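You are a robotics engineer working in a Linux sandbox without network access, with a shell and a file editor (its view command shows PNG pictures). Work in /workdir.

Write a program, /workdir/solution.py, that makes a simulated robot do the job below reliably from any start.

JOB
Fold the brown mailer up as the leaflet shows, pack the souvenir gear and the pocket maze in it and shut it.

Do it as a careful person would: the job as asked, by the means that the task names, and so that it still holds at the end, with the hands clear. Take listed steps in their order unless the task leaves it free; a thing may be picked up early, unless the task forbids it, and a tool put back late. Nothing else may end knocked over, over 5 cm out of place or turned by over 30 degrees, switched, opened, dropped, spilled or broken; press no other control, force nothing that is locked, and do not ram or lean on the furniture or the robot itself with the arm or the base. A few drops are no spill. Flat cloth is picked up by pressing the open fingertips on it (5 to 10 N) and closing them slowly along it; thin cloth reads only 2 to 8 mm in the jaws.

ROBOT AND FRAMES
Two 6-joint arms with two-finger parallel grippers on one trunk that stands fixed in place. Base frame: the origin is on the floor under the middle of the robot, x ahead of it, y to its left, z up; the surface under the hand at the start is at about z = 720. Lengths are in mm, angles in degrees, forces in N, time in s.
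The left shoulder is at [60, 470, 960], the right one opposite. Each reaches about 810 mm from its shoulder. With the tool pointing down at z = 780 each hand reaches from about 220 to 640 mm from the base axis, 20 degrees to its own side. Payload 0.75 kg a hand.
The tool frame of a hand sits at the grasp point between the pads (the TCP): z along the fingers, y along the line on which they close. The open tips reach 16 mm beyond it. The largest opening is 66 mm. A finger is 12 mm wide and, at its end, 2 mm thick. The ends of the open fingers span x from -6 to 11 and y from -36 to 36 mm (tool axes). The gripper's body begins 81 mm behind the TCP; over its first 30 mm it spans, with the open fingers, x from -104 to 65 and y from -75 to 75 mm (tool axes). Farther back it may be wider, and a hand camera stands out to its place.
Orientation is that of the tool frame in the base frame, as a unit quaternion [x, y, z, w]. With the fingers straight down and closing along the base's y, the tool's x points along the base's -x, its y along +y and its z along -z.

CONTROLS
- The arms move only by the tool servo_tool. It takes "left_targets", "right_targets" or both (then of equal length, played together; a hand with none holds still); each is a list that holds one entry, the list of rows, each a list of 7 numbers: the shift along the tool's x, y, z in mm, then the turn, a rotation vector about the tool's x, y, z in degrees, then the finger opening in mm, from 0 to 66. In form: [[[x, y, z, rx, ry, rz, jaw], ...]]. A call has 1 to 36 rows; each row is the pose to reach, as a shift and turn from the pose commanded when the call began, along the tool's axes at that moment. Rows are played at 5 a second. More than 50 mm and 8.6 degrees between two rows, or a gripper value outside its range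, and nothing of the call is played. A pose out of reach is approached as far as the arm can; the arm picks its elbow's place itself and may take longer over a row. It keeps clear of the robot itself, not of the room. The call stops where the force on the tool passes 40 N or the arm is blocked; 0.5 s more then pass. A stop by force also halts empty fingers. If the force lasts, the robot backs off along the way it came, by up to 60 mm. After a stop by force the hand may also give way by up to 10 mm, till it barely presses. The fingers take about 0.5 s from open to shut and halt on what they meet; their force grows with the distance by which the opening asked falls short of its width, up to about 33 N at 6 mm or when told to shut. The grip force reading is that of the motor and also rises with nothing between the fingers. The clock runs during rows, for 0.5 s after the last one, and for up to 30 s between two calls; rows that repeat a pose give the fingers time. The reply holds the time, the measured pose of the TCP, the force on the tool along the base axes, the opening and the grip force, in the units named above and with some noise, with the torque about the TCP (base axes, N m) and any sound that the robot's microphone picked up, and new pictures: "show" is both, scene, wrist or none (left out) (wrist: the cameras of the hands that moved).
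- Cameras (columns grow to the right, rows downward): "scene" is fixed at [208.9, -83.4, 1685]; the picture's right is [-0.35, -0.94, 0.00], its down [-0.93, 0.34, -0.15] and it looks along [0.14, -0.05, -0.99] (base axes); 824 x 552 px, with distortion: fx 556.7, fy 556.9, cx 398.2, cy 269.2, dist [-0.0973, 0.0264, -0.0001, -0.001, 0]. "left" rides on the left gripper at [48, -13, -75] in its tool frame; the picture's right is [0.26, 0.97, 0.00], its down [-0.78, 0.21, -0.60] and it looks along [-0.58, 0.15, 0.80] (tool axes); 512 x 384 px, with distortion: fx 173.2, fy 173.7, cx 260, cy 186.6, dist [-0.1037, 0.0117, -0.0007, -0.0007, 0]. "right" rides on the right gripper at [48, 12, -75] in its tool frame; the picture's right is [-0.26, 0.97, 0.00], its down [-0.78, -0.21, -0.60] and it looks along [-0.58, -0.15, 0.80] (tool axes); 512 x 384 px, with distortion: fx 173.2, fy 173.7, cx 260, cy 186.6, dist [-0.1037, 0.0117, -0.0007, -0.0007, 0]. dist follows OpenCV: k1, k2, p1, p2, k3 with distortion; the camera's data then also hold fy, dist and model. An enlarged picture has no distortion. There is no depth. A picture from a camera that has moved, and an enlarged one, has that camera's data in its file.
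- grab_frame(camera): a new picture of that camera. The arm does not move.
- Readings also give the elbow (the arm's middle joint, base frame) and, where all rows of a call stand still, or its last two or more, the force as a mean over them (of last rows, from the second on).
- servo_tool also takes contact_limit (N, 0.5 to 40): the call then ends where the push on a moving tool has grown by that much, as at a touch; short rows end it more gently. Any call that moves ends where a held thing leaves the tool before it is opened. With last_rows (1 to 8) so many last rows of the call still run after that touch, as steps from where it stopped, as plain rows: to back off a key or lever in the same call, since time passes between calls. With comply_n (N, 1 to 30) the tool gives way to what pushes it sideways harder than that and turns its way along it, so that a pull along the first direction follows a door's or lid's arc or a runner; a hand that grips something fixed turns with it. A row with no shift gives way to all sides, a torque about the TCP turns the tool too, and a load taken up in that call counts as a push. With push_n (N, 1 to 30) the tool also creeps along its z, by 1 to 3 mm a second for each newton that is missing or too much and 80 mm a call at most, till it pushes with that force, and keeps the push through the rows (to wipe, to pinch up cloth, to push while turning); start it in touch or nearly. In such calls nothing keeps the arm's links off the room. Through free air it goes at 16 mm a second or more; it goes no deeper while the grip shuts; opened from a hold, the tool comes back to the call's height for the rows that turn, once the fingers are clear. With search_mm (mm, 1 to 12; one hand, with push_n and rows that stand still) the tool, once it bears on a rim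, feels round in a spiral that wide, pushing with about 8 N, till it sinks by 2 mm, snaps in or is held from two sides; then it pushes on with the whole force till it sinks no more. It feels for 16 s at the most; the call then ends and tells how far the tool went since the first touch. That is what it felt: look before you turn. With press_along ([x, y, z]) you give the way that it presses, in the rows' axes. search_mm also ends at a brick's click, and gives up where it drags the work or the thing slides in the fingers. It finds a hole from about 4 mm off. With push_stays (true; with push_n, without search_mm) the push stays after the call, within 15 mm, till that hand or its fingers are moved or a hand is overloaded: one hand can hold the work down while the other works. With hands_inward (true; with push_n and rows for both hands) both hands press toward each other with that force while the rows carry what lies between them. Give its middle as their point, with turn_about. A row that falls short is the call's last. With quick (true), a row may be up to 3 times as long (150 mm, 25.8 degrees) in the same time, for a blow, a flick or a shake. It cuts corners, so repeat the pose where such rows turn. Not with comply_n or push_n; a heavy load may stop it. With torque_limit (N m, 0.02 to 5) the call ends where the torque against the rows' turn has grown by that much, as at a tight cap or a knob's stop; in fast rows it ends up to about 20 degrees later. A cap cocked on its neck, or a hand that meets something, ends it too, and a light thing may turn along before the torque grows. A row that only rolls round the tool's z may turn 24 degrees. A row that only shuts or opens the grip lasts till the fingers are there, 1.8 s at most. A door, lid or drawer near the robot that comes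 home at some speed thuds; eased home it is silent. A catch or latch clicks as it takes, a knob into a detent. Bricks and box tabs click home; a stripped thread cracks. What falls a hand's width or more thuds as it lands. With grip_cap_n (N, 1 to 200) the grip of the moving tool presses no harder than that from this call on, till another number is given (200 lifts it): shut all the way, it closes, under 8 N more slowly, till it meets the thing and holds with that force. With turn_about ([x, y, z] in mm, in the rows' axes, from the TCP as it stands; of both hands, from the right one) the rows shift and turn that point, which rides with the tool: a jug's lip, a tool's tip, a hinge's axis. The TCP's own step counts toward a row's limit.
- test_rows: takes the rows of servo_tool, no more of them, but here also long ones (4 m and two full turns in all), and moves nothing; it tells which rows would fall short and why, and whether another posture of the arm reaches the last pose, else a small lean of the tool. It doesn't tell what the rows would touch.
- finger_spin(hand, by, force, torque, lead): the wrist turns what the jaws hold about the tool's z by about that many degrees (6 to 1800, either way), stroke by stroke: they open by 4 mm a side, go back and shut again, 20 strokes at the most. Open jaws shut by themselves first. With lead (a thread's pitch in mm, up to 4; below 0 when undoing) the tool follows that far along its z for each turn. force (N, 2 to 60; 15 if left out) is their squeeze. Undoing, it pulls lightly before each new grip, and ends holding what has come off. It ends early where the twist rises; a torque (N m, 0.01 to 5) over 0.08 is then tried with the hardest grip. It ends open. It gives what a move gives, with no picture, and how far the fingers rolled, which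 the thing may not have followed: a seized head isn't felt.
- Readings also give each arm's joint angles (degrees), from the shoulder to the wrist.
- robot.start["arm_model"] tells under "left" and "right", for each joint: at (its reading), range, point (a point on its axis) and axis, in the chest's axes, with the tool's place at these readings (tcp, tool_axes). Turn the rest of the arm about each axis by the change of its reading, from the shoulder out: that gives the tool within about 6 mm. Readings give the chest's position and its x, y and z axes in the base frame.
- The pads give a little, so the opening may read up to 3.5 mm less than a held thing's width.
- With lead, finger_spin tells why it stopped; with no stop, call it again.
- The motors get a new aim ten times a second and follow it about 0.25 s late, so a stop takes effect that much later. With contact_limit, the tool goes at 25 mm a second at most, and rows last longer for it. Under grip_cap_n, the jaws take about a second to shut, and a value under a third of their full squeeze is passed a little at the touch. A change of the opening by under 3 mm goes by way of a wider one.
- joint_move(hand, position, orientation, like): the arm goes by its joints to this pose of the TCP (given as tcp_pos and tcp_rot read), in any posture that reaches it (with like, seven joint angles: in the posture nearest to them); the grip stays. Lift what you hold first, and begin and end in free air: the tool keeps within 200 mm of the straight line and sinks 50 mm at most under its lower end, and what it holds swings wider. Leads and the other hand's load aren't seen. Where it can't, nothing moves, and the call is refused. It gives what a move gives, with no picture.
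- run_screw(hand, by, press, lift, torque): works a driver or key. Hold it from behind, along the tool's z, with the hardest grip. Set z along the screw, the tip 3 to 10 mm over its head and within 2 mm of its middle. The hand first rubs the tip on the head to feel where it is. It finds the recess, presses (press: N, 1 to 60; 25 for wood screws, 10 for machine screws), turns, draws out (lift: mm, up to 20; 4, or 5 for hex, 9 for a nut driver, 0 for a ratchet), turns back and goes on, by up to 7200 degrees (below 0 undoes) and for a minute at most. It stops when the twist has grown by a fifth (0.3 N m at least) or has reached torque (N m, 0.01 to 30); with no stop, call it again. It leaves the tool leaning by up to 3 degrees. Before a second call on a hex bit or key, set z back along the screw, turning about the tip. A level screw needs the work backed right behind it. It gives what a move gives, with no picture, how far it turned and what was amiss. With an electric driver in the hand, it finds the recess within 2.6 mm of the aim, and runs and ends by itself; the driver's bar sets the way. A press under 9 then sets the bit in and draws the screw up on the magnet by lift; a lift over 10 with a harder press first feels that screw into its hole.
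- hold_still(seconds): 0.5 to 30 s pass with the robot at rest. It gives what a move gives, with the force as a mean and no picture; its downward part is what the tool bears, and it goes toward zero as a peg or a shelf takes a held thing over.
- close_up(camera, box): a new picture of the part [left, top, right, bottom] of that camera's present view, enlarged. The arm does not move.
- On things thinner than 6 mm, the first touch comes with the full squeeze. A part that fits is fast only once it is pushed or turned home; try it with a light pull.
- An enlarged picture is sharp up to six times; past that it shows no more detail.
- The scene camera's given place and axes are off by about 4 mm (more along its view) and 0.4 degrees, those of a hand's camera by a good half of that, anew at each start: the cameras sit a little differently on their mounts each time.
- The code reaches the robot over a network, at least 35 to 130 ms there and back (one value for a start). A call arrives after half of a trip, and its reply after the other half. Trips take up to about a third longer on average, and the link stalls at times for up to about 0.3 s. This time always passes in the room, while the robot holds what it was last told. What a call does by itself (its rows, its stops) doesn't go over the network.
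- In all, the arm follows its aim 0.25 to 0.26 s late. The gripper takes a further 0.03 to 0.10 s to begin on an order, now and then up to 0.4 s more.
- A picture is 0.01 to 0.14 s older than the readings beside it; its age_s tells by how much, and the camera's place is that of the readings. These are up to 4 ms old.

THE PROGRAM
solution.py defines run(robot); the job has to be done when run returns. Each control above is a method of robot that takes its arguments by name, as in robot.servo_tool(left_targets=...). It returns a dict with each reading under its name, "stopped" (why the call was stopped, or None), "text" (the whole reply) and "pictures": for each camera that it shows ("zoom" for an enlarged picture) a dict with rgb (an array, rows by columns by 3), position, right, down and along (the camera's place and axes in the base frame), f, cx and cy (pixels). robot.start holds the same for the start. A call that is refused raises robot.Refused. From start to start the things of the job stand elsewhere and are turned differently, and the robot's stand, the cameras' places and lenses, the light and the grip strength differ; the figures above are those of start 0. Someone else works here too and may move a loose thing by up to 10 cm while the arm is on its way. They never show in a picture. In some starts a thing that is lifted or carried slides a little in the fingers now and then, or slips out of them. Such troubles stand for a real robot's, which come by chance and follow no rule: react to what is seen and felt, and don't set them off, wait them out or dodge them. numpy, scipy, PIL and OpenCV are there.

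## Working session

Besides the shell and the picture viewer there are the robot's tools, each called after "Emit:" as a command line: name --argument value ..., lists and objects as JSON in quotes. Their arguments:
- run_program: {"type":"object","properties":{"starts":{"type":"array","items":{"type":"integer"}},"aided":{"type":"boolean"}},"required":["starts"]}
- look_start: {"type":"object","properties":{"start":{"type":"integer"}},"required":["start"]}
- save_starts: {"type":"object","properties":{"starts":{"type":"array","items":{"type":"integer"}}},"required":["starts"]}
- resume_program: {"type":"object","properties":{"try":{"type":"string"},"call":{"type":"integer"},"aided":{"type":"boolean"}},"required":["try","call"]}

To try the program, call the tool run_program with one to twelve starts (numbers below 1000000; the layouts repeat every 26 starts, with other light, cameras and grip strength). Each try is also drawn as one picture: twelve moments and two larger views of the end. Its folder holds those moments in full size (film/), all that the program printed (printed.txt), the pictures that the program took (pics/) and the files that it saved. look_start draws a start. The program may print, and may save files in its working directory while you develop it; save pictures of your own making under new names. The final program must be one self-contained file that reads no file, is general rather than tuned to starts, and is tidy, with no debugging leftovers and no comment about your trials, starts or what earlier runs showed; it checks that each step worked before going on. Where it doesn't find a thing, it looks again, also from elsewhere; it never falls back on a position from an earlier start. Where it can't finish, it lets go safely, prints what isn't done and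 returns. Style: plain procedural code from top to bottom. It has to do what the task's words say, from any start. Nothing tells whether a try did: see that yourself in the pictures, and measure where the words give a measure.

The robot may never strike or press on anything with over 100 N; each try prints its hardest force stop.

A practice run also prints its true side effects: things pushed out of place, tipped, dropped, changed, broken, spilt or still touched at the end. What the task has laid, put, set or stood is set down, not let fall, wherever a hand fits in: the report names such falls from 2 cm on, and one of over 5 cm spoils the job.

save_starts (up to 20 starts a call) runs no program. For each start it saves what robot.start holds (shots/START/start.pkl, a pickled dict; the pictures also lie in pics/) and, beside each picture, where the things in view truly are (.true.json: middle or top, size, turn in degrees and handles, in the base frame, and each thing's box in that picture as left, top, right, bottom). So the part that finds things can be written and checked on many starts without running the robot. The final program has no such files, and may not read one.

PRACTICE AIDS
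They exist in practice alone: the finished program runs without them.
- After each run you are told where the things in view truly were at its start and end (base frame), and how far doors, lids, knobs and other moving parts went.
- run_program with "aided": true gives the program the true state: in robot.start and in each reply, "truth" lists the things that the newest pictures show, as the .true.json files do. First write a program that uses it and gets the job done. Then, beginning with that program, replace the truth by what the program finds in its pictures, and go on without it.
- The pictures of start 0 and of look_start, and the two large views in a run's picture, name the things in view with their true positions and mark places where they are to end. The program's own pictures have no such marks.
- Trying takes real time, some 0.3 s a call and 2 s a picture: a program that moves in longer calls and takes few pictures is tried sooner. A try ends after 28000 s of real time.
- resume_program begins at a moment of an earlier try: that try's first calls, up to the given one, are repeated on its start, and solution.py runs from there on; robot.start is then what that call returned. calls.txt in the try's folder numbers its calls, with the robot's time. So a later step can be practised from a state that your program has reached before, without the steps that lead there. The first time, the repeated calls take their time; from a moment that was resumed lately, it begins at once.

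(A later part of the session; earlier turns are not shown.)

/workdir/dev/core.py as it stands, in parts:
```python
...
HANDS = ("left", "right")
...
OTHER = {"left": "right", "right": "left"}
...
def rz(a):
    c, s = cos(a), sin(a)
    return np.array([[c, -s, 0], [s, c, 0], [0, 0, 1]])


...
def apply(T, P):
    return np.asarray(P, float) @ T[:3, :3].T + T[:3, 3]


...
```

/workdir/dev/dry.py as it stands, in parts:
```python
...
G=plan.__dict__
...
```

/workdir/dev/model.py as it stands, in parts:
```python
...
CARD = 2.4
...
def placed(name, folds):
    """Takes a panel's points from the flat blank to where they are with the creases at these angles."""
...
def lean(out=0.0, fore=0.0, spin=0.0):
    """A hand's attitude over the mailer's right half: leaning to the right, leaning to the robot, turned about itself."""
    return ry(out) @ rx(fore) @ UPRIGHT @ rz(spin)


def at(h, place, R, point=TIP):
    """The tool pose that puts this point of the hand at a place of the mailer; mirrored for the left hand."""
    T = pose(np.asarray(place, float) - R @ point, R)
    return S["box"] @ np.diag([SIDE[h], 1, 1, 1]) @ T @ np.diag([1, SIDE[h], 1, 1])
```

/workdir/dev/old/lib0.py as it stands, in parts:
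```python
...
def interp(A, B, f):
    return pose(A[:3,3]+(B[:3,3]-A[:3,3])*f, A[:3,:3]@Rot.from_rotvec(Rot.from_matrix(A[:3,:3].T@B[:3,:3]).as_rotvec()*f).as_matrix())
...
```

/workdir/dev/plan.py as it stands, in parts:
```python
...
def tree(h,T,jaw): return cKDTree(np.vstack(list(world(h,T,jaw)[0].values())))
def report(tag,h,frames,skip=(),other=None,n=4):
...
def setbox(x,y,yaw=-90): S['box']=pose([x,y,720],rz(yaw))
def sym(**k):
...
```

```bash
cd /workdir/dev; cat see.py cal.py; cat plan.py dry.py; cat show.py; cat pr.sh; sh pr.sh 049
```

```text
# ---------------------------------------------------------------- seeing the mailer

def edge_samples(outline):
    """Points along a panel's outline, each with the way the edge runs and the way out of the panel."""
    corners = np.array(outline, float)
    hand = np.sign(cv2.contourArea(corners.astype(np.float32), oriented=True))
    rows = []
    for a, b in zip(corners, np.roll(corners, -1, 0)):
        n = int(np.linalg.norm(b - a) / 4)
        way = unit(b - a)
        rows += [[[*(a + (b - a) * (i + 0.5) / n), 0], [*way, 0], [hand * way[1], -hand * way[0], 0]] for i in range(n)]
    return np.array(rows)


def stencil(outline):
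    mask = np.zeros((600, 600), np.uint8)
    return cv2.fillPoly(mask, [np.round((np.array(outline) + 300) * 16).astype(np.int32)], 1, shift=4) > 0


EDGES = {name: edge_samples(panel[3]) for name, panel in PANELS.items()}
STENCILS = {name: stencil(panel[3]) for name, panel in PANELS.items()}


def camera_pose(picture):
    return pose(picture["position"], np.stack([picture["right"], picture["down"], picture["along"]], 1))


def project(view, C, P):
    d = (P - C[:3, 3]) @ C[:3, :3]
    x, y = d[..., 0] / np.maximum(d[..., 2], 1e-3), d[..., 1] / np.maximum(d[..., 2], 1e-3)
    k1, k2, p1, p2, k3 = view["dist"]
    r = np.minimum(x * x + y * y, 7)
    g = 1 + k1 * r + k2 * r * r + k3 * r ** 3
    x, y = x * g + 2 * p1 * x * y + p2 * (r + 2 * x * x), y * g + p1 * (r + 2 * y * y) + 2 * p2 * x * y
    return np.clip(np.stack([view["cx"] + view["f"] * x, view["cy"] + view["fy"] * y], -1), -9999, 9999)


def sample(image, at_pixels):
    pixels = at_pixels.astype(np.float32)
    return cv2.remap(image, pixels[..., 0], pixels[..., 1], cv2.INTER_LINEAR, borderValue=(np.nan,) * 4)


def table_grid(step):
    x, y = np.meshgrid(np.arange(150.0, 720, step), np.arange(-420.0, 400, step), indexing="ij")
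    return np.stack([x, y, np.full_like(x, TABLE)], -1)


def viewed(picture, C):
    """A picture with its camera's place and with how much each pixel looks like card, gear or maze."""
    view = {"f": picture["f"], "fy": picture.get("fy", picture["f"]), "cx": picture["cx"], "cy": picture["cy"],
            "dist": picture.get("dist", [0] * 5), "C": C}
    view["rgb"] = picture["rgb"]  #D
    rgb = picture["rgb"].astype(np.float32)
    light = cv2.blur(rgb.mean(2), (5, 5))
    dark = light < 0.27 * np.percentile(light, 85)
    table = sample(cv2.blur(rgb, (3, 3)), project(view, C, table_grid(10)[9:42, 26:])).reshape(-1, 3) + 5
    table = table[table.mean(1) > 0.4 * np.percentile(light, 85)]
    if len(table) > 20:
        warmth = table[:, 0] / table[:, 2]
        table = table[warmth < np.percentile(warmth, 8) + 0.08]
        rgb /= np.clip(np.median(table / table.mean(1)[:, None], 0), 0.88, 1.12).astype(np.float32)
    red, green, blue = np.moveaxis(rgb, 2, 0)
    view["souvenir gear"] = ((green - red) / (green + 25) > 0.11) & (green > blue) & (light > 20)
    view["pocket maze"] = (red - green - np.abs(green - blue)) / (red + 25) > 0.14
    hidden = cv2.dilate(cv2.erode(dark.astype(np.uint8), np.ones((3, 3))), np.ones((11, 11)))
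    hidden |= cv2.dilate((view["souvenir gear"] | view["pocket maze"]).astype(np.uint8), np.ones((5, 5)))
    view["tan"] = np.where(hidden, np.nan, cv2.GaussianBlur(red - blue, (0, 0), 0.7))
    view["card"] = np.where(hidden, np.nan, cv2.GaussianBlur(np.clip((red - blue) / (light + 20) * 5.5, 0, 1), (0, 0), 1.5))
    return view


def covered(eye, points, frames):
    """Whether the rays from the eye through these points meet one of the panels."""
    hit = np.zeros(len(points), bool)
    for name, F in frames.items():
        start, ways = apply(inv(F), eye), (points - eye) @ F[:3, :3]
        far = (CARD / 2 - start[2]) / np.where(ways[:, 2] == 0, 1e-9, ways[:, 2])
        cells = np.clip(np.round(start[:2] + far[:, None] * ways[:, :2] + 300), 0, 599).astype(int)
        hit |= (far > 0) & STENCILS[name][cells[:, 1], cells[:, 0]]
    return hit


def frames_of(box, folds):
    return {name: box @ placed(name, folds) for name in PANELS}


def silhouette(view, C, frames):
    """The samples of the mailer's outline in a view: their panels' points, and in the room a step of one pixel outward."""
    eye, own, places, steps = C[:3, 3], {}, [], []
    for name, F in frames.items():
        own[name] = EDGES[name][:, 0] + [0, 0, CARD * (apply(inv(F), eye)[2] > CARD / 2)]
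        P = apply(F, own[name])
        across = np.cross(EDGES[name][:, 1] @ F[:3, :3].T, P - eye)
        across /= np.linalg.norm(across, axis=1)[:, None]
        outward = (across * (EDGES[name][:, 2] @ F[:3, :3].T)).sum(1)
        places.append(P)
        steps.append(across * (np.sign(outward) * (np.abs(outward) > 0.15) * np.abs((P - eye) @ C[:3, 2]) / view["f"])[:, None])
    places, steps = np.vstack(places), np.vstack(steps)
    pixels = project(view, C, places)
    keep = steps.any(1) & (pixels > 4).all(1) & (pixels < np.array(view["tan"].shape[::-1]) - 5).all(1)
    for n in (3, 7):
        keep[keep] = ~covered(eye, (places + n * steps)[keep], frames)
    split = np.split(keep, np.cumsum([len(p) for p in own.values()])[:-1])
    return {name: own[name][k] for name, k in zip(own, split)}, places[keep], steps[keep]


def fit(views, box, folds, doubt, slack=(0.6, 0.25), radii=(10, 7, 5, 3, 2, 2)):
    """Lays the model's outline on the card's edges in the views.

    doubt tells how far the place, the turn and each named crease may be off, slack the same for the cameras.
    Returns the box's pose, the folds, the cameras, the share of the outline that was found, and the information matrix.
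    """
    names = [name for name in doubt if name in PANELS]
    sigma = np.r_[doubt["place"], doubt["place"], doubt["turn"], [doubt[name] for name in names], np.tile(np.repeat(slack, 3), len(views))]

    def state(x):
        cameras = [view["C"] @ nudge(c) for view, c in zip(views, x[3 + len(names):].reshape(-1, 6))]
        return box @ pose([x[0], x[1], 0], rz(x[2])), {**folds, **{n: folds.get(n, 0) + d for n, d in zip(names, x[3:])}}, cameras

    def pixels(x, owns):
        B, angles, cameras = state(x)
        frames = frames_of(B, angles)
        return np.vstack([project(view, C, np.vstack([apply(frames[name], P) for name, P in own.items()]))
                          for view, C, own in zip(views, cameras, owns)])

    x = np.zeros(len(sigma))
    for radius in radii:
        B, angles, cameras = state(x)
        owns, normals, profiles = [], [], []
        along = np.arange(-radius, radius + 0.01, 0.25)
        for view, C in zip(views, cameras):
            own, places, steps = silhouette(view, C, frames_of(B, angles))
            owns.append(own)
            if len(places):
                uv = project(view, C, places)
                way = project(view, C, places + steps) - uv
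                normals.append(way / np.linalg.norm(way, axis=1)[:, None])
                line = uv[:, None] + normals[-1][:, None] * along[:, None]
                profiles.append(sample(view["tan"], line - 0.6 * normals[-1][:, None]) - sample(view["tan"], line + 0.6 * normals[-1][:, None]))
        if not profiles:
            return box, folds, cameras, 0.0, None
        normal, profile = np.vstack(normals), np.vstack(profiles)
        clear = np.isfinite(profile[:, np.abs(along) <= 2]).all(1)
        profile = np.nan_to_num(profile)
        best = (profile * (1 - 0.4 * (along / radius) ** 2)).argmax(1)
        found = clear & (profile.max(1) > 4) & (best > 0) & (best < len(along) - 1)
        here = pixels(x, owns)
        J = np.stack([((pixels(x + 0.01 * e, owns) - here) * normal).sum(1) / 0.01 for e in np.eye(len(x))], 1)
        step = np.zeros(len(x))
        for spread in (radius, radius / 2, radius / 3, radius / 4, radius / 4):
            weight = found / (1 + ((along[best] - J @ step) / spread) ** 2) / 0.7 ** 2
            H = (J.T * weight) @ J + np.diag(sigma ** -2.0)
            step = np.linalg.solve(H, (J.T * weight) @ along[best] - x / sigma ** 2)
        x += step
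    good = found & (np.abs(along[best] - J @ step) < 1.0)
    return *state(x), good.sum() / max(clear.sum(), 40), H


def search(views, box, folds, reach, twist):
    """The mailer's pose, within this reach and twist, at which it covers the most card and leaves the least beside it."""
    frames = frames_of(np.eye(4), folds)
    inside = np.vstack([apply(F, (EDGES[name][::7, 0] * 0.7 + EDGES[name][:, 0].mean(0) * 0.3)) for name, F in frames.items()])
    for stride in (12, 3):
        shifts = np.arange(-reach, reach + 1, stride)
        shifts = np.stack(np.meshgrid(shifts, shifts, [0]), -1).reshape(-1, 1, 3)
        turns = np.arange(-twist, twist + 0.1, stride / 2.5)
        score = np.zeros((len(turns), len(shifts)))
        for view in views:
            _, rim, steps = silhouette(view, view["C"], frames_of(box, folds))
            outside = apply(inv(box), rim + 12 * steps / np.linalg.norm(steps, axis=1)[:, None])[::3]
            for points, sign in ((inside, 1), (outside, -1)):
                for i, a in enumerate(turns if len(points) else []):
                    card = sample(view["card"], project(view, view["C"], apply(box @ pose([0, 0, 0], rz(a)), points) + shifts))
                    score[i] += sign * np.nan_to_num(card - 0.4).mean(1)
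        i, j = np.unravel_index(score.argmax(), score.shape)
        box, reach, twist = pose(shifts[j, 0]) @ box @ pose([0, 0, 0], rz(turns[i])), 12, 4.8
    return box


def spot(view, name, near=None):
    """The middle of the gear or the maze where the view shows it whole, else None."""
    pixels = project(view, view["C"], table_grid(1)[:, :720] + [0, 0, 9])
    mask = (sample(view[name].astype(np.float32), pixels) > 0.5).astype(np.uint8)
    best = None
    for outline in cv2.findContours(cv2.morphologyEx(mask, cv2.MORPH_CLOSE, np.ones((5, 5))), cv2.RETR_EXTERNAL, cv2.CHAIN_APPROX_SIMPLE)[0]:
        (column, row), sides, _ = cv2.minAreaRect(outline)
        hull = cv2.moments(cv2.convexHull(outline))
        if min(sides) > 49 and max(sides) < 115 and hull["m00"] > 1950:
            middle = np.array([hull["m01"] / hull["m00"] + 150, hull["m10"] / hull["m00"] - 420])
            if best is None or (near is not None and np.linalg.norm(middle - near) < np.linalg.norm(best - near)):
                best = middle
    return best


# ---------------------------------------------------------------- calibrating the arms on the flat blank

DOWN = axes([0, 0, -1], [0, 1, 0])
SIGHTS = ((40, 130, 840, 10, 0, 0), (70, 60, 810, 35, 0, -70), (110, 40, 830, 5, -20, -80),
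          (60, 20, 800, 45, -10, 10), (30, 90, 810, 40, 10, 80), (90, 110, 830, 10, -15, 70))


def rough_view(camera):
    picture = call("grab_frame", camera=camera)["pictures"][camera]
    return viewed(picture, camera_pose(picture))


def find_blank(cameras):
    S["box"] = search([rough_view(camera) for camera in cameras], pose([340, 60, TABLE], rz(-90)), {}, 204, 72)


def straightened(view):
    """The camera's place, turned by some degrees so that the blank's outline lies on the card's edge."""
    _, rim, steps = silhouette(view, view["C"], frames_of(S["box"], {}))
    tries = [view["C"] @ nudge([0, 0, 0, a, b, c]) for a in range(-7, 8) for b in range(-7, 8) for c in range(-4, 5, 2)]
    both = np.stack([rim - 3 * steps, rim + 3 * steps])
    return max(tries, key=lambda C: np.nansum(-np.diff(sample(view["card"], project(view, C, both)), axis=0))) if len(rim) else view["C"]


def sight_blank(h):
    """For several postures: the joints, the camera's mount, the camera's place over the blank, and how sure that is."""
    side, sights = SIDE[h], []
    for x, y, z, tilt, pitch, spin in SIGHTS:
        T = pose([S["box"][0, 3] + x, S["box"][1, 3] - side * y, z], rx(side * tilt) @ ry(pitch) @ DOWN @ rz(side * spin))
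        for _ in range(40):
            if solve(h, T) is None or solve(h, T)[2] < 45:
                T[1, 3] -= side * 10
        swing(h, T, jaw=66, rest=1)
        learn(h, 0.4)
        view = rough_view(h)
        mount, view["C"] = inv(reading(h)) @ view["C"], straightened(view)
        _, _, (C,), share, H = fit([view], S["box"], {}, {"place": 1e-3, "turn": 1e-3}, (15, 5), (8, 6, 4, 3, 2, 2))
        print(round(share, 2), end=" ")  #D
        if share > 0.7:
            spread = np.linalg.inv(H[3:, 3:]) + np.diag([0.15] * 3 + [0.04] * 3) ** 2
            sights.append((joints(h), mount, inv(S["box"]) @ C, np.linalg.cholesky(np.linalg.inv(spread)).T))
    swing(h, pose([300, -330 * side, 900], DOWN))
    return sights


def calibrate():
    """Finds the joints' offsets, the cameras' mounts and the blank's pose that agree with all sights."""
    sights = {h: sight_blank(h) for h in HANDS}
    if min(len(sights[h]) for h in HANDS) < 4:
        return False
    sigma = np.r_[[0.7, 0.3, 0.3, 3, 1.5, 2.5, 2, 2, 2, 0.25, 0.25, 0.25] * 2, 20, 20, 5]

    def parts(x):
        offsets = {h: x[12 * i:12 * i + 6] for i, h in enumerate(HANDS)}
        mounts = {h: sights[h][0][1] @ nudge(x[12 * i + 6:12 * i + 12]) for i, h in enumerate(HANDS)}
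        return offsets, mounts, S["box"] @ pose([x[24], x[25], 0], rz(x[26]))

    def misses(x):
        offsets, mounts, box = parts(x)
        rows = [x / sigma]
        for h in HANDS:
            for q, _, C, weight in sights[h]:
                D = inv(box @ C) @ forward(h, q + offsets[h]) @ mounts[h]
                rows.append(weight @ np.r_[D[:3, 3], rotvec(D[:3, :3])])
        return np.concatenate(rows)

    best = least_squares(misses, np.zeros(27), method="lm")
    print("calib", np.sqrt(np.mean(best.fun[27:] ** 2)), best.x, parts(best.x)[2][:2, 3])  #D
    if np.sqrt(np.mean(best.fun[27:] ** 2)) > 3.5:
        return False
    S["offset"], S["mount"], S["box"] = parts(best.x)
    S["aim"] = {h: tool(h) for h in HANDS}
    return True


def get_bearings():
    for cameras in (["scene"], ["scene"], ["scene", *HANDS]):
        for h in HANDS:
            jump(h, pose([300, -380 * SIDE[h], 950], DOWN))
        find_blank(cameras)
        if calibrate():
            return
    raise Failed("the flat mailer was not found")


def snapshot(h):
    return viewed(call("grab_frame", camera=h)["pictures"][h], tool(h) @ S["mount"][h])


def observe(h, doubts=(), options=({},)):
    """Updates the mailer's pose and the doubted creases from the hand's camera, trying each option for the creases."""
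    views, doubt = [snapshot(h)], {"place": 8, "turn": 3, **dict(doubts)}
    guesses = [{**S["folds"], **option} for option in options]
    fits = [fit(views, S["box"], folds, doubt) for folds in guesses]
    if max(f[3] for f in fits) < 0.7:
        fits += [fit(views, search(views, S["box"], folds, 120, 34), folds, doubt) for folds in guesses]
    box, folds, _, share, _ = max(fits, key=lambda f: f[3])
    dbg_fit(h, box, folds, [f[3] for f in fits], doubt)  #D
    if share > 0.55:
        S["box"], S["folds"] = box, folds
    return share > 0.55
import os
D=os.path.dirname(os.path.abspath(__file__))
exec(open(D+'/core.py').read()); exec(open(D+'/model.py').read())
from scipy.spatial import cKDTree
np.set_printoptions(precision=1,suppress=True,linewidth=200)
def boxpts(x0,x1,y0,y1,z0,z1,st=6):
    g=np.stack(np.meshgrid(*[np.linspace(a,b,max(2,int((b-a)/st)+2)) for a,b in((x0,x1),(y0,y1),(z0,z1))],indexing='ij'),-1)
    m=np.ones(g.shape[:3],bool); m[1:-1,1:-1,1:-1]=False
    return g[m]
def finger(jaw):
    P=[]
    for z in np.r_[np.arange(16,-20,-2.),np.arange(-20,-77,-4.)]:
        d=16-z; yi=jaw/2+0.095*d; yo=jaw/2+np.interp(d,[0,46,68,92],[2,20.5,27,27])
        x0=np.interp(d,[0,70,76,92],[-3.5,-26,-18,-18]); x1=np.interp(d,[0,66,76,92],[8.5,30,18,18])
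        p=boxpts(x0,x1,yi,yo,z,z,4); P+= [p,p*[1,-1,1]]
    return np.unique(np.vstack(P).round(2),axis=0)
BODY={'rail':boxpts(-20,20,-75,75,-101,-76),'motor':boxpts(-38,22,-22,22,-136,-90),'d405':np.vstack([boxpts(-113,-62,-24,24,-138,-100),boxpts(-62,-38,-24,24,-138,-115)]),
      'cam':np.vstack([boxpts(38,64,-24,24,-96,-73),boxpts(20,40,-16,16,-92,-84)]),'wrist':boxpts(-30,30,-30,30,-215,-136,10)}
_F={}
def cloud(jaw):
    j=int(round(jaw))
    if j not in _F:
        f=finger(j); d=dict(BODY); d['tip']=f[f[:,2]>4]; d['finger']=f[f[:,2]<=4]; _F[j]=d
    return _F[j]
def armpts(h,q):
    T,pts,pins=chain(h,q); a,b=pts[2],pts[3]; d=unit(b-a); e=unit(np.cross(d,[0,0,1])); f=np.cross(d,e)
    return np.array([a+(b-a)*t+30*(cos(k)*e+sin(k)*f) for t in np.linspace(0,1.05,22) for k in range(0,360,45)])
DT={}
for n,(_,_,_,o) in PANELS.items():
    im=np.full((900,900),255,np.uint8); cv2.fillPoly(im,[np.round((np.array(o)+450)*16).astype(np.int32)],0,shift=4); DT[n]=cv2.distanceTransform(im,cv2.DIST_L2,5)
ik=solve
def world(h,T,jaw):
    d={k:apply(T,p) for k,p in cloud(jaw).items()}; q=ik(h,T)
    if q is not None: d['arm']=armpts(h,q)
    return d,q
def clear(h,T,jaw,folds,skip=(),other=None):
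    """list of (clearance,what)"""
    W,q=world(h,T,jaw); out=[]
    if q is None: return [(-99,'reach')],None
    out+=[((q[2]-28)*1.0,'stretch'),((q[4]-8)*1.5,'q5'),(HIGH[4]-q[4],'q5max'),(165-abs(q[3]),'q4'),(165-abs(q[5]),'q6'),((HIGH[1]-q[1])*2,'q2'),((HIGH[2]-q[2]),'q3')]
    names=list(W); allp=np.vstack([W[k] for k in names]); lab=np.concatenate([[i]*len(W[k]) for i,k in enumerate(names)]); ok=lab!=names.index('tip')
    d=np.where(lab<names.index('tip'),allp[:,2]-720,99); out.append((d.min(),names[lab[d.argmin()]]+'-table'))
    d=np.maximum(allp[:,0]-170,allp[:,2]-852); out.append((d.min(),names[lab[d.argmin()]]+'-platform'))
    for n in PANELS:
        if n=='floor': continue
        p=apply(inv(S['box']@placed(n,folds)),allp); ij=np.clip(np.round(p[:,:2]+450).astype(int),0,899)
        d=np.hypot(DT[n][ij[:,1],ij[:,0]],np.maximum(np.abs(p[:,2]-1.2)-1.2,0))
        flat=abs(placed(n,folds)[2,2]-1)<1e-3 and placed(n,folds)[2,3]<1
        if flat or any(k in n for k in skip): d=np.where(lab<names.index('tip'),d,99)
        out.append((d.min(),names[lab[d.argmin()]]+'-'+n))
    if other is not None:
        d=other.query(allp[::2])[0]; out.append((d.min(),names[lab[::2][d.argmin()]]+'-other'))
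    return sorted(out),q
def tree(h,T,jaw): return cKDTree(np.vstack(list(world(h,T,jaw)[0].values())))
def report(tag,h,frames,skip=(),other=None,n=4):
    best={}; Q=[]
    for T,jaw,folds in frames:
        o,q=clear(h,T,jaw,folds,skip,other); Q.append(q)
        for c,w in o: best[w]=min(best.get(w,99),c)
    o=sorted((c,w) for w,c in best.items())
    if tag is not None:
        Qa=np.array([q for q in Q if q is not None]).reshape(-1,6)
        print(tag,' '.join('%s %.0f;'%(w,c) for c,w in o[:n]),'| q3',Qa[:,2].round()[[0,-1]] if len(Qa) else '','q4',Qa[:,3].round()[[0,-1]] if len(Qa) else '','q5min',Qa[:,4].min().round() if len(Qa) else '','q6',Qa[:,5].round()[[0,-1]] if len(Qa) else '')
    return o[0][0]
def draw(hands,folds,name='a'):
    ims=[]
    for ax in ((0,2),(1,2),(0,1)):
        im=np.full((520,620,3),255,np.uint8)
        def px(P): return np.round(np.c_[310+P[:,ax[0]]*1.1,(470 if ax[1]==2 else 330)-P[:,ax[1]]*1.1]).astype(np.int32)
        for h,T,jaw in hands:
            for p in px(apply(inv(S['box']),np.vstack(list(world(h,T,jaw)[0].values())))): cv2.circle(im,tuple(map(int,p)),0,(200,80,0) if h=='left' else (0,120,0),-1)
        for n,(_,_,_,o) in PANELS.items(): cv2.polylines(im,[px(apply(placed(n,folds),np.c_[o,[1.2]*len(o)]))],True,(0,60,200),1,cv2.LINE_AA)
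        ims.append(im)
    cv2.imwrite(f'/workdir/pics/{name}.png',np.hstack(ims))
def setbox(x,y,yaw=-90): S['box']=pose([x,y,720],rz(yaw))
def sym(**k):
    d={}
    for n,a in k.items():
        n=n.replace('_',' ')
        if n in PANELS: d[n]=a
        else:
            for h in HANDS: d[f'{h} {n}']=a
    return d
from plan import *
import plan
G=plan.__dict__
for f in ('see.py','cal.py','act.py','fold.py')+(('box.py',) if os.path.exists(D+'/box.py') else ()): exec(''.join(l for l in open(D+'/'+f) if not l.rstrip().endswith('#D')),G)
REC=[]
def _play(paths,jaws=None,rest=0,**o):
    for h,p in paths.items():
        jaw=(jaws or {}).get(h,S['jaw'][h]); J=[jaw]*len(p) if np.isscalar(jaw) else list(jaw)+[jaw[-1]]*len(p)
        for T,j in zip(p,J): REC.append((h,T,j))
        S['aim'][h]=p[-1]; S['jaw'][h]=J[len(p)-1]
def _swing(h,T,jaw=None,**o): _play({h:[T]},None if jaw is None else {h:jaw})
def _jump(h,T): S['aim'][h]=T
nop=lambda *a,**k: None
G.update(play=_play,swing=_swing,jump=_jump,learn=nop,settle=nop,call=nop,st=nop,tr=nop,err=nop,mark=nop,observe=lambda *a,**k: True,survey=nop,tool=lambda h:S['aim'][h])
import builtins; print=builtins.print
def dry(act,box,folds,items=None):
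    S.update(box=box.copy(),folds=dict(folds),jaw={h:66 for h in HANDS},load={},aim={h:pose([320,-300*SIDE[h],920],G['DOWN']) for h in HANDS},items=items or {'a':np.array([505.,-62])},now={'left_grip_width':53,'right_grip_width':53})
    REC.clear()
    try: act()
    except Failed as e: return {'fail':(-99,str(e))}
    out={}
    for i,(h,T,j) in enumerate(REC):
        q=solve(h,T)
        if q is None: w=(-np.round(np.linalg.norm(T[:3,3]-WRIST*T[:3,2]-[60,-470*SIDE[h],960])-604),'far@%d'%i)
        else:
            m=np.r_[q-LOW,HIGH-q]; w=(np.round(m.min()),'q%d%s@%d'%(m.argmin()%6+1,'-+'[m.argmin()//6],i))
        if h not in out or w[0]<out[h][0]: out[h]=w
    return out
def table(tag,act,folds,centre=(355,30),d=12,a=4):
    import builtins
    worst={}
    mid=dry(act,pose([*centre,720],rz(-90)),folds)
    for dx in (-d,d):
        for dy in (-d,d):
            for da in (-a,a):
                for h,w in dry(act,pose([centre[0]+dx,centre[1]+dy,720],rz(-90+da)),folds).items():
                    if h not in worst or w[0]<worst[h][0]: worst[h]=(w[0],w[1],dx,dy,da)
    f=lambda d:' '.join('%s:%s'%(h[0],' '.join(str(x) if isinstance(x,str) else '%d'%x for x in w)) for h,w in sorted(d.items()))
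    builtins.print('%-12s'%tag,f(mid),' || ',f(worst))
import sys
from u import *
run=glob.glob('/workdir/runs/'+sys.argv[1]+'*')[0]
pat=sys.argv[2].split(','); n=int(sys.argv[3]); sc=float(sys.argv[4]); sl=eval('np.s_['+(sys.argv[5] if len(sys.argv)>5 else ':')+']'); crop=eval('np.s_['+(sys.argv[6] if len(sys.argv)>6 else ':,:')+']')
f=sorted(x for p in pat for x in glob.glob(f'{run}/pics/*{p}*.png') if '000_' not in x) if pat!=['film'] else sorted(glob.glob(run+'/film/*.png'))
f=np.array(f)[sl]
ims=[]
for x in f:
    im=cv2.imread(x)[crop]; im=cv2.resize(im,None,fx=sc,fy=sc,interpolation=cv2.INTER_AREA if sc<1 else cv2.INTER_CUBIC); cv2.putText(im,os.path.basename(x)[:-4],(3,14),0,.5,(0,0,255),1); ims.append(im)
cv2.imwrite('/workdir/pics/a.png',tile(ims,n)); print(len(ims))
cat /workdir/runs/$1*/printed.txt | sed -E 's/ (lbe|lfe|liw|llw)=[-0-9.]+//g; s/TRUTH //; s/\.0,/,/g' | cut -c1-${2:-190}
top j0.0 g16.6 F[-4.4 11.5 -3.7] [367, 30, 725.0] -89.0 4 bw=92.6 fw=92.6 l=5.2 rbe=87.9 rfe=85.1 riw=15.5 row=43.1
pushed [367, 30, 722.0] -90.0 0 bw=81.6 fw=89.0 rbe=80.4 rfe=84.4 riw=15.5
 None None None 
MARK ready call 389 t 728.2
25 j65.2 g0.1 F[ 7.9 -4.1  3.8] [367, 30, 721.0] -89.0 0 bw=78.9 fw=89.2 rbe=90.5 rfe=90.2 riw=31.4 row=90.5 rwt=25.0
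 r tip [104.4 -13.2  67.3] err [-2.2  2.6  1.2] rot [ 0.4  0.4 -0.2] F [ 7.9 -4.1  3.8] w 65.2 0.1
60 j65.6 g0.1 F[ 6.5 -3.6  7.6] [367, 30, 721.0] -89.0 0 bw=79.1 fw=89.2 rbe=90.4 rfe=90.1 riw=34.0 row=90.4 rwt=51.9
 r tip [ 98.5 -13.2  57.6] err [-2.4  2.6  1.6] rot [ 0.1  0.4 -0.4] F [ 6.5 -3.6  7.6] w 65.6 0.1
95 j66.0 g0.1 F[-4.9  3.6  8.4] [367, 30, 721.0] -89.0 0 bw=79.9 fw=89.2 rbe=88.4 rfe=89.1 riw=66.3 row=85.8 rwt=63.6
 r tip [ 99.3 -14.4  44.2] err [-2.6  1.3 -0.2] rot [ 0.1  0.4 -0.5] F [-4.9  3.6  8.4] w 66.0 0.1
down j40.5 g1.2 F[ 4.6 -3.1  2.7] [366, 29, 722.0] -90.0 0 bw=80.2 fw=89.4 rbe=88.8 rfe=89.3 riw=82.1 row=87.5 rwt=62.5
 r tip [ 80.  -10.9  28.7] err [-1.5 -0.9 -3.5] rot [-0.1 -0.1 -0.1] F [ 4.6 -3.1  2.7] w 40.5 1.2
squeezed j17.4 g4.1 F[0.6 0.9 5.2] [367, 29, 721.0] -90.0 0 bw=80.3 fw=89.2 rbe=89.5 rfe=89.5 riw=104.9 row=89.6 rwt=61.1
 r tip [ 80.5 -10.8  27.3] err [-1.  -0.8 -4.9] rot [-0.3 -0.2  0.2] F [0.6 0.9 5.2] w 17.4 4.1
rolled j9.8 g7.4 F[10.3 -5.1  7.6] [367, 29, 721.0] -90.0 0 bw=80.3 fw=89.2 rbe=90.0 rfe=89.8 riw=116.0 row=90.3 rwt=63.6
 r tip [ 83.7 -10.5  25.4] err [ 2.8 -0.5 -3.8] rot [-0.4 -0.7 -0.4] F [10.3 -5.1  7.6] w 9.8 7.4
rolled j8.8 g10.2 F[ 9.5 -6.9  4.5] [367, 29, 721.0] -90.0 0 bw=80.6 fw=89.2 rbe=89.8 rfe=89.8 riw=116.3 row=90.3 rwt=63.5
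 r tip [ 84.3 -10.5  24.8] err [-0.3 -0.5 -3.3] rot [-0.1 -0.1 -0.2] F [ 9.5 -6.9  4.5] w 8.8 10.2
rolled j9.3 g13.3 F[11.7 -7.4  6. ] [367, 29, 721.0] -90.0 0 bw=80.8 fw=89.2 rbe=90.0 rfe=89.9 riw=116.1 row=90.4 rwt=63.6
 r tip [ 85.  -10.5  24.5] err [-0.1 -0.5 -3.1] rot [-0.1 -0.4  0.1] F [11.7 -7.4  6. ] w 9.3 13.3
squeezed j9.2 g21.0 F[10.8 -5.9  5.8] [367, 29, 721.0] -90.0 0 bw=80.8 fw=89.2 rbe=90.0 rfe=89.9 riw=116.3 row=90.4 rwt=63.4
 r tip [ 84.9 -10.5  24.5] err [-0.2 -0.5 -3.1] rot [-0.1 -0.5  0.1] F [10.8 -5.9  5.8] w 9.2 21.0
lowered j9.2 g21.1 F[-2.3  2.2 24.1] [367, 29, 721.0] -90.0 0 bw=80.8 fw=89.2 rbe=90.0 rfe=90.0 riw=116.3 row=90.4 rwt=63.4
 r tip [ 84.8 -10.3  24.3] err [-0.3 -0.3 -3.3] rot [-0.1 -0.4  0.1] F [-2.3  2.2 24.1] w 9.2 21.1
opened j39.9 g0.8 F[ 1.5 -2.5 -4. ] [367, 29, 722.0] -90.0 0 bw=80.8 fw=89.3 rbe=89.1 rfe=89.3 riw=101.2 row=88.4 rwt=52.6
lifted [365, 27, 722.0] -90.0 0 bw=79.7 fw=88.6 rbe=80.4 rfe=85.3 riw=68.6 row=51.5 rwt=35.3
 None None None 
MARK rolled call 409 t 769.8
```

```bash
cd /workdir/dev; cat p9.py p10.py; grep -h MARK ../runs/04[0-4]*/printed.txt; sh pr.sh 042 | tail -22; sh pr.sh 044 | tail -40; cat r1.py
```

```text
from plan import *
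def rod(angle, u=72, off=3):
    k=[40,70,100,148]
    return at("left", apply(placed("back",{'back':angle}), [u, 155, -off]), rz(np.interp(angle,k,[6,16,20,0])) @ lean(np.interp(angle,k,[66,60,55,55]), 0, np.interp(angle,k,[-30,10,45,45])))
F=lambda a:{'back':a,'front':82,'left wing':14,'left inner':14,'right inner':14}
for b,a0 in (((355,30,-90),41),((367,18,-94),30),((367,18,-94),41),((343,42,-86),55)):
    setbox(*b)
    report('in','left',[(rod(a0,u,16),0,F(a0)) for u in range(155,70,-8)],skip=('lid','left wing'))
    report('go','left',[(rod(a),0,F(a)) for a in range(a0,150,6)],skip=('lid','left wing'))
from dry import *
g=lambda n:G[n]
for h in HANDS:
  for b in ((360,30,-90),(372,18,-94),(348,42,-86)):
    setbox(*b); o=tree(OTHER[h],g('pinching')(OTHER[h],90),2)
    F=lambda **k:{**sym(front_ear=85,back_ear=85),'front':90,'back':82,'left wing':15,**{f'{h} {n}':a for n,a in k.items()}}
    top=lambda a:np.interp(a,[90,210,270],[0,17,75])
    report(f'{h} roll',h,[(*g('straddling')(h,a),F(outer=min(a,90),top=top(a),inner=max(a-90,0)-top(a))) for a in range(30,271,10)],skip=(f'{h} inner',f'{h} outer',f'{h} top','ear'),other=o,n=5)
MARK laid out call 83 t 145.0
MARK centred call 141 t 249.3
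MARK pried call 201 t 346.6
MARK pried call 247 t 414.8
MARK front call 270 t 459.4
MARK front call 296 t 495.8
MARK front call 296 t 495.6
MARK walls call 312 t 538.5
MARK ears call 363 t 673.8
survey [361, 20, 722.0] -92.0 0 bw=40.4 riw=12.8
  fit left 0.86 [359.7  19.1] -92.7 moved [0.8 0.1] 
shut j59.5 g6.2 F[-1.8 -1.1 22.4] [361, 20, 722.0] -92.0 0 bw=40.4 riw=12.8
rolled j53.6 g12.4 F[-8.7 -7.  24.9] [361, 20, 722.0] -92.0 0 bw=40.4 riw=12.8
  fit left 0.94 [360.5  17.3] -93.0 moved [1.8 0.9] li=12.5
survey [361, 17, 722.0] -92.0 0 bw=40.4 riw=12.8
  fit left 0.99 [360.1  13.9] -93.0 moved [ 3.4 -0.2] 
shut j65.9 g6.3 F[-7.6 -5.2 26. ] [361, 17, 721.0] -92.0 0 bw=40.4 riw=12.8
rolled j56.1 g12.9 F[-10.1  -9.   26.4] [361, 17, 721.0] -92.0 0 bw=40.4 fw=35.5
  fit left 0.95 [363.1  17. ] -92.7 moved [-3.2  2.9] f=13.3
survey [364, 16, 721.0] -92.0 0 bw=40.4 fw=13.4 riw=12.8
 None None None 
MARK pried call 247 t 414.8
  fit left 0.92 [362.8  13.9] -92.5 moved [ 3.1 -0.2] f=14.8
touch j66.2 g0.1 F[-7.3 -5.5  2. ] [365, 17, 721.0] -92.0 0 bw=40.4 fw=13.2 riw=12.8
 l tip [-50.1 -75.    8.8] err [-0.1 -3.6 -0.8] rot [-0.3  0.2 -0.1] F [-7.3 -5.5  2. ] w 66.2 0.1
top j66.2 g0.1 F[-13.2 -11.8   9.4] [367, 18, 721.0] -93.0 0 bw=40.4 fw=139.6 rfe=-8.1 riw=12.9
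  fit left 0.95 0.71 [366.3  18.6] -94.0 moved [-4.9  3.3] f=81.0 b=39.8
survey [367, 18, 721.0] -93.0 0 bw=40.4 fw=82.8 riw=12.9
 None None None 
MARK front call 270 t 459.4
Not done: a pose is out of the left hand's reach
  fit left 0.98 0.71 [367.8  17.3] -93.5 moved [1.2 1.6] b=40.2 f=80.3 li=13.5
survey [369, 16, 722.0] -93.0 0 bw=40.4 fw=82.2 riw=12.9
begin [369, 16, 722.0] -93.0 0 bw=40.4 fw=82.2 riw=12.9
  fit left 0.92 [360.6  28.3] -91.5 moved [1.7 5.6] b=39.6
survey [362, 28, 722.0] -91.0 0 bw=40.2 fw=82.1 riw=12.9
 None None None 
MARK front call 296 t 495.6
top j0.1 g16.1 F[-0.   4.9  5.6] [362, 28, 721.0] -91.0 0 bw=43.6 fw=82.1 l=11.9 rbe=-4.8 riw=12.9
  fit left 0.97 0.68 [361.1  29.1] -91.3 moved [-0.7  0.4] f=80.2 b=79.9 l=2.7
survey [362, 29, 722.0] -91.0 0 bw=80.8 fw=82.0 riw=12.9
 None None None 
MARK walls call 312 t 538.5
  fit left 0.94 [361.5  29.1] -91.2 moved [-0.1  0.4] f=80.0 b=79.9
survey [362, 29, 722.0] -91.0 0 bw=80.8 fw=82.0 riw=12.9
top j0.0 g16.3 F[-4.5 -4.3  3.7] [363, 30, 721.0] -91.0 0 bw=80.7 fw=76.4 riw=12.9
top j0.0 g16.6 F[-6.  -4.6  4. ] [363, 30, 721.0] -90.0 0 bw=79.1 fw=76.4 riw=12.9
  fit left 0.97 [362.5  29.6] -91.0 moved [-0.5  0.9] f=75.2 b=76.0
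survey [363, 30, 722.0] -90.0 0 bw=77.0 fw=76.4 riw=12.9
  fit right 0.96 [362.4  27.8] -90.6 moved [ 1.8 -0.1] f=74.4 b=76.0
survey [363, 30, 722.0] -90.0 0 riw=12.9
top j0.0 g16.4 F[ 5.6 -4.8  3.3] [364, 29, 722.0] -90.0 0 bw=77.0 fw=75.4 rfe=141.1 riw=12.9
top j0.0 g16.6 F[ 7.7 -4.7  4.3] [364, 29, 721.0] -90.0 0 bw=75.5 fw=75.0 rbe=138.0 rfe=82.8 riw=12.9
  fit right 0.94 [363.1  27.5] -90.5 moved [0.3 0.7] f=73.6 b=73.2
survey [364, 29, 721.0] -90.0 0 bw=74.5 fw=75.0 rbe=81.2 rfe=82.8 riw=12.9
end [364, 29, 721.0] -90.0 0 rfe=82.8 riw=12.9
 None None None 
MARK ears call 363 t 673.8


def run(robot):
    restore(robot, '042', 270)
    try:
        for h in HANDS: jump(h, pose([320, -300 * SIDE[h], 920], rx(15 * SIDE[h]) @ DOWN))
        survey('left', {'back': 3, 'front': 10, 'left inner': 8}, [{'front': 83}, {'front': 10}])
        truth('begin', ('scene', 'left', 'right'))
        repeat(centre, lambda: near(WORK_PLACE), "the mailer could not be moved")
        for h in HANDS[::-1]:
            repeat(lambda: pry_side(h), lambda: fold(f"{h} inner") > 7, f"the {h} side could not be lifted")
        repeat(pry_front, lambda: fold("front") > 8, "the front wall could not be lifted")
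        repeat(raise_front, lambda: fold("front") > 72, "the front wall does not stand", 2)
        mark("front")  #D
        repeat(raise_back, lambda: fold("back") > 70, "the back wall does not stand", 2)
        mark("walls")  #D
        for h in HANDS:
            fold_ears(h)
        for h in HANDS:
            rest(h)
        truth('end', ('scene', 'left', 'right'))
        mark("ears")  #D
    except Failed as failure:
        print("Not done:", failure)
```

```bash
cd /workdir/dev; cat > p11.py <<'E'
from dry import *
g=lambda n:G[n]
def rod(h,angle, u=72, off=3):
    k=[40,70,100,148,168]
    return at(h, apply(placed("back",{'back':angle}), [u, 155, -off]), rz(np.interp(angle,k,[6,16,20,0,0])) @ lean(np.interp(angle,k,[66,60,55,55,45]), 0, np.interp(angle,k,[-30,10,45,45,45])))
F=lambda a:{'back':a,'front':np.interp(a,[150,165],[82,42]),'left wing':14,'left inner':14,'right inner':14}
for b in ((355,30,-90),(367,18,-94),(343,42,-86)):
    setbox(*b); o=tree('right',at('right',[138,-5,CARD],lean(42)),0)
    report('go','left',[(rod('left',a),0,F(a)) for a in range(140,169,4)],skip=('lid','left wing'),other=o)
    report('hold','right',[(at('right',[138,-5,CARD],lean(42)),0,F(a)) for a in range(140,169,4)],skip=())
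def strad(h,u,w,jaw=66,tilt=15,spin=180,v=-10,fore=0): return at(h,[u,v,w],lean(tilt,fore,spin),(2.5,-jaw/2,16))
for h in HANDS:
  for v,ds,fore in ((-10,0,0),(-20,0,0),(-25,0,0),(-10,0,8),(-15,0,5)):
    setbox(364,30); o=tree(OTHER[h],g('pinching')(OTHER[h],90),2)
    F=lambda o,t,i:{**sym(front_ear=88,back_ear=88),'front':90,'back':91,'lid':4,'left wing':15,f'{h} outer':o,f'{h} top':t,f'{h} inner':i}
    fr=[(strad(h,u,w,spin=s+ds,v=v,fore=fore),66,F(*f)) for u,w,s,f in ((190,42,202,(49,0,15)),(160,55,200,(49,0,15)),(123,74,196,(70,0,20)),(92,79,192,(90,0,25)))]
    fr+=[(strad(h,*g('on_side')(t,32,13),spin=190+ds,v=v,fore=fore),66,F(90,t,32)) for t in range(-10,96,15)]
    fr+=[(strad(h,70,28,40,15,180+ds,v,fore),40,F(90,90,70)),(strad(h,80,28,9,0,180+ds,v,fore),9,F(90,90,90))]
    report(f'{h} {v} {ds} {fore}',h,fr,skip=(f'{h} inner',f'{h} outer',f'{h} top'),other=o,n=4)
E
python3 p11.py
```

```text
go finger-front 15; finger-left front ear 15; tip-front 19; d405-left inner 25; | q3 [122. 124.] q4 [100. 107.] q5min 34.0 q6 [-13. -15.]
hold finger-right inner 5; tip-right back ear 10; finger-right back ear 12; rail-table 21; | q3 [115. 115.] q4 [95. 95.] q5min 33.0 q6 [-51. -51.]
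go finger-front 15; finger-left front ear 15; tip-front 19; d405-left inner 25; | q3 [115. 118.] q4 [91. 95.] q5min 36.0 q6 [-7. -7.]
hold finger-right inner 5; tip-right back ear 10; finger-right back ear 12; rail-table 21; | q3 [118. 118.] q4 [101. 101.] q5min 32.0 q6 [-55. -55.]
go finger-front 15; finger-left front ear 15; tip-front 19; d405-left inner 25; | q3 [129. 130.] q4 [109. 119.] q5min 34.0 q6 [-20. -22.]
hold finger-right inner 5; tip-right back ear 10; finger-right back ear 12; rail-table 21; | q3 [112. 112.] q4 [89. 89.] q5min 34.0 q6 [-47. -47.]
left -10 0 0 cam-left wing 0; cam-lid 0; tip-left front ear 1; finger-left back ear 4; | q3 [127.  93.] q4 [29. -0.] q5min 27.0 q6 [-153. -129.]
left -20 0 0 cam-left wing 0; tip-left front ear 1; cam-lid 2; finger-left front ear 9; | q3 [128.  94.] q4 [30. -0.] q5min 26.0 q6 [-153. -128.]
left -25 0 0 cam-left wing 0; tip-left front ear 2; cam-lid 7; finger-left front ear 9; | q3 [129.  95.] q4 [31. -0.] q5min 26.0 q6 [-153. -128.]
left -10 0 8 cam-left wing 0; tip-left front ear 1; finger-left back ear 6; cam-lid 6; | q3 [132.  98.] q4 [ 31. -10.] q5min 15.0 q6 [-152. -119.]
left -15 0 5 cam-left wing 0; tip-left front ear 1; cam-lid 6; finger-left front ear 9; | q3 [131.  97.] q4 [31. -6.] q5min 19.0 q6 [-152. -123.]
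right -10 0 0 cam-lid 0; cam-right wing 0; tip-right front ear 1; finger-right back ear 4; | q3 [119.  78.] q4 [25. -0.] q5min 29.0 q6 [-140. -125.]
right -20 0 0 tip-right front ear 1; cam-lid 2; cam-right wing 2; finger-right front ear 9; | q3 [120.  79.] q4 [25. -0.] q5min 28.0 q6 [-140. -124.]
right -25 0 0 tip-right front ear 2; cam-lid 7; cam-right wing 7; finger-right front ear 9; | q3 [121.  80.] q4 [26. -0.] q5min 27.0 q6 [-140. -124.]
right -10 0 8 tip-right front ear 1; finger-right back ear 6; cam-lid 6; cam-right wing 6; | q3 [124.  83.] q4 [19. -9.] q5min 18.0 q6 [-132. -117.]
right -15 0 5 tip-right front ear 1; cam-lid 6; cam-right wing 6; finger-right front ear 9; | q3 [123.  82.] q4 [22. -5.] q5min 21.0 q6 [-136. -120.]
```

```bash
cd /workdir/dev; cat > p11.py <<'E'
from dry import *
g=lambda n:G[n]
def strad(h,u,w,jaw=66,tilt=15,spin=180,v=-10,fore=0): return at(h,[u,v,w],lean(tilt,fore,spin),(2.5,-jaw/2,16))
for h in HANDS:
  setbox(364,30); o=tree(OTHER[h],g('pinching')(OTHER[h],90),2)
  F=lambda o,t,i:{**sym(front_ear=90,back_ear=90),'front':90,'back':92,'lid':5,'left wing':15,f'{h} outer':o,f'{h} top':t,f'{h} inner':i}
  for v,ds,fore in ((-22,0,0),(-22,0,5),(-22,0,8),(-25,0,10),(-25,8,5)):
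    fr=[(strad(h,u,w,spin=s+ds,v=v,fore=fore),66,F(*f)) for u,w,s,f in ((190,42,202,(49,0,15)),(160,55,200,(49,0,15)),(123,74,196,(70,0,20)),(92,79,192,(90,0,25)))]
    report(f'{h} {v} {ds} {fore} A',h,fr,skip=(f'{h} inner',f'{h} outer',f'{h} top'),other=o,n=2)
    fr=[(strad(h,*g('on_side')(t,32,13),spin=190+ds,v=v,fore=fore),66,F(90,t,32)) for t in range(-10,96,15)]
    report(f'   B',h,fr,skip=(f'{h} inner',f'{h} outer',f'{h} top'),other=o,n=2)
    fr=[(strad(h,62,35,40,15,180+ds,v,fore),40,F(90,90,60)),(strad(h,80,28,9,0,180+ds,v,fore),9,F(90,90,90))]
    report(f'   C',h,fr,skip=(f'{h} inner',f'{h} outer',f'{h} top','ear'),other=o,n=3)
E
python3 p11.py
```

```text
left -22 0 0 A q6 12; finger-left wing 17; | q3 [129. 114.] q4 [30. 19.] q5min 26.0 q6 [-153. -139.]
   B cam-left wing 0; tip-left front ear 13; | q3 [112. 110.] q4 [19. 20.] q5min 32.0 q6 [-140. -140.]
   C cam-left wing 0; cam-lid 0; finger-front 12; | q3 [106.  95.] q4 [19. -0.] q5min 32.0 q6 [-148. -128.]
left -22 0 5 A q6 12; q5 16; | q3 [132. 117.] q4 [31. 14.] q5min 19.0 q6 [-153. -133.]
   B cam-left wing 0; tip-left front ear 12; | q3 [116. 113.] q4 [14. 14.] q5min 26.0 q6 [-134. -133.]
   C cam-left wing 0; finger-front 9; cam-lid 9; | q3 [109.  98.] q4 [13. -6.] q5min 26.0 q6 [-141. -122.]
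left -22 0 8 A q5 9; q6 13; | q3 [134. 119.] q4 [32. 10.] q5min 14.0 q6 [-152. -128.]
   B cam-left wing 5; tip-left front ear 13; | q3 [117. 115.] q4 [9. 9.] q5min 23.0 q6 [-129. -128.]
   C cam-left wing 3; finger-front 6; cam-lid 15; | q3 [110. 100.] q4 [  8. -10.] q5min 23.0 q6 [-136. -118.]
left -25 0 10 A q5 4; q6 13; | q3 [136. 120.] q4 [33.  6.] q5min 11.0 q6 [-152. -123.]
   B cam-left wing 12; tip-left front ear 12; | q3 [119. 117.] q4 [5. 5.] q5min 20.0 q6 [-124. -122.]
   C finger-front 3; cam-left wing 9; q5 18; | q3 [112. 101.] q4 [  4. -13.] q5min 20.0 q6 [-130. -114.]
left -25 8 5 A q5 15; q6 21; | q3 [133. 118.] q4 [32. 14.] q5min 18.0 q6 [-144. -124.]
   B cam-left wing 5; tip-left front ear 11; | q3 [117. 114.] q4 [13. 14.] q5min 26.0 q6 [-125. -124.]
   C cam-left wing 5; finger-front 6; cam-lid 10; | q3 [110.  98.] q4 [13. -6.] q5min 26.0 q6 [-133. -114.]
right -22 0 0 A tip-right front ear 23; cam-right wing 24; | q3 [121. 103.] q4 [25. 16.] q5min 27.0 q6 [-140. -130.]
   B cam-right wing 2; tip-right front ear 13; | q3 [101.  99.] q4 [15. 16.] q5min 37.0 q6 [-131. -130.]
   C cam-lid 0; cam-right wing 0; finger-front 12; | q3 [93. 80.] q4 [15. -0.] q5min 37.0 q6 [-139. -124.]
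right -22 0 5 A q5 19; tip-right front ear 23; | q3 [124. 106.] q4 [22. 10.] q5min 20.0 q6 [-135. -123.]
   B cam-right wing 10; tip-right front ear 12; | q3 [104. 102.] q4 [9. 9.] q5min 31.0 q6 [-124. -123.]
   C finger-front 9; cam-right wing 9; cam-lid 9; | q3 [96. 83.] q4 [ 9. -5.] q5min 32.0 q6 [-132. -119.]
right -22 0 8 A q5 12; tip-right front ear 23; | q3 [126. 107.] q4 [19.  5.] q5min 16.0 q6 [-130. -118.]
   B tip-right front ear 13; cam-right wing 15; | q3 [106. 103.] q4 [5. 4.] q5min 28.0 q6 [-119. -118.]
   C finger-front 6; cam-right wing 14; cam-lid 15; | q3 [98. 85.] q4 [ 4. -9.] q5min 29.0 q6 [-126. -115.]
right -25 0 10 A q5 8; d405-platform 19; | q3 [127. 109.] q4 [14.  1.] q5min 13.0 q6 [-125. -113.]
   B tip-right front ear 12; finger-front 14; | q3 [108. 105.] q4 [ 1. -0.] q5min 26.0 q6 [-115. -113.]
   C finger-front 3; cam-right wing 20; cam-lid 21; | q3 [99. 87.] q4 [ -1. -12.] q5min 27.0 q6 [-121. -112.]
right -25 8 5 A q5 18; tip-right front ear 22; | q3 [125. 107.] q4 [22.  9.] q5min 20.0 q6 [-126. -114.]
   B tip-right front ear 11; finger-front 17; | q3 [105. 102.] q4 [9. 9.] q5min 31.0 q6 [-115. -114.]
   C finger-front 6; cam-lid 10; cam-right wing 11; | q3 [97. 84.] q4 [ 8. -5.] q5min 31.0 q6 [-123. -110.]
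```

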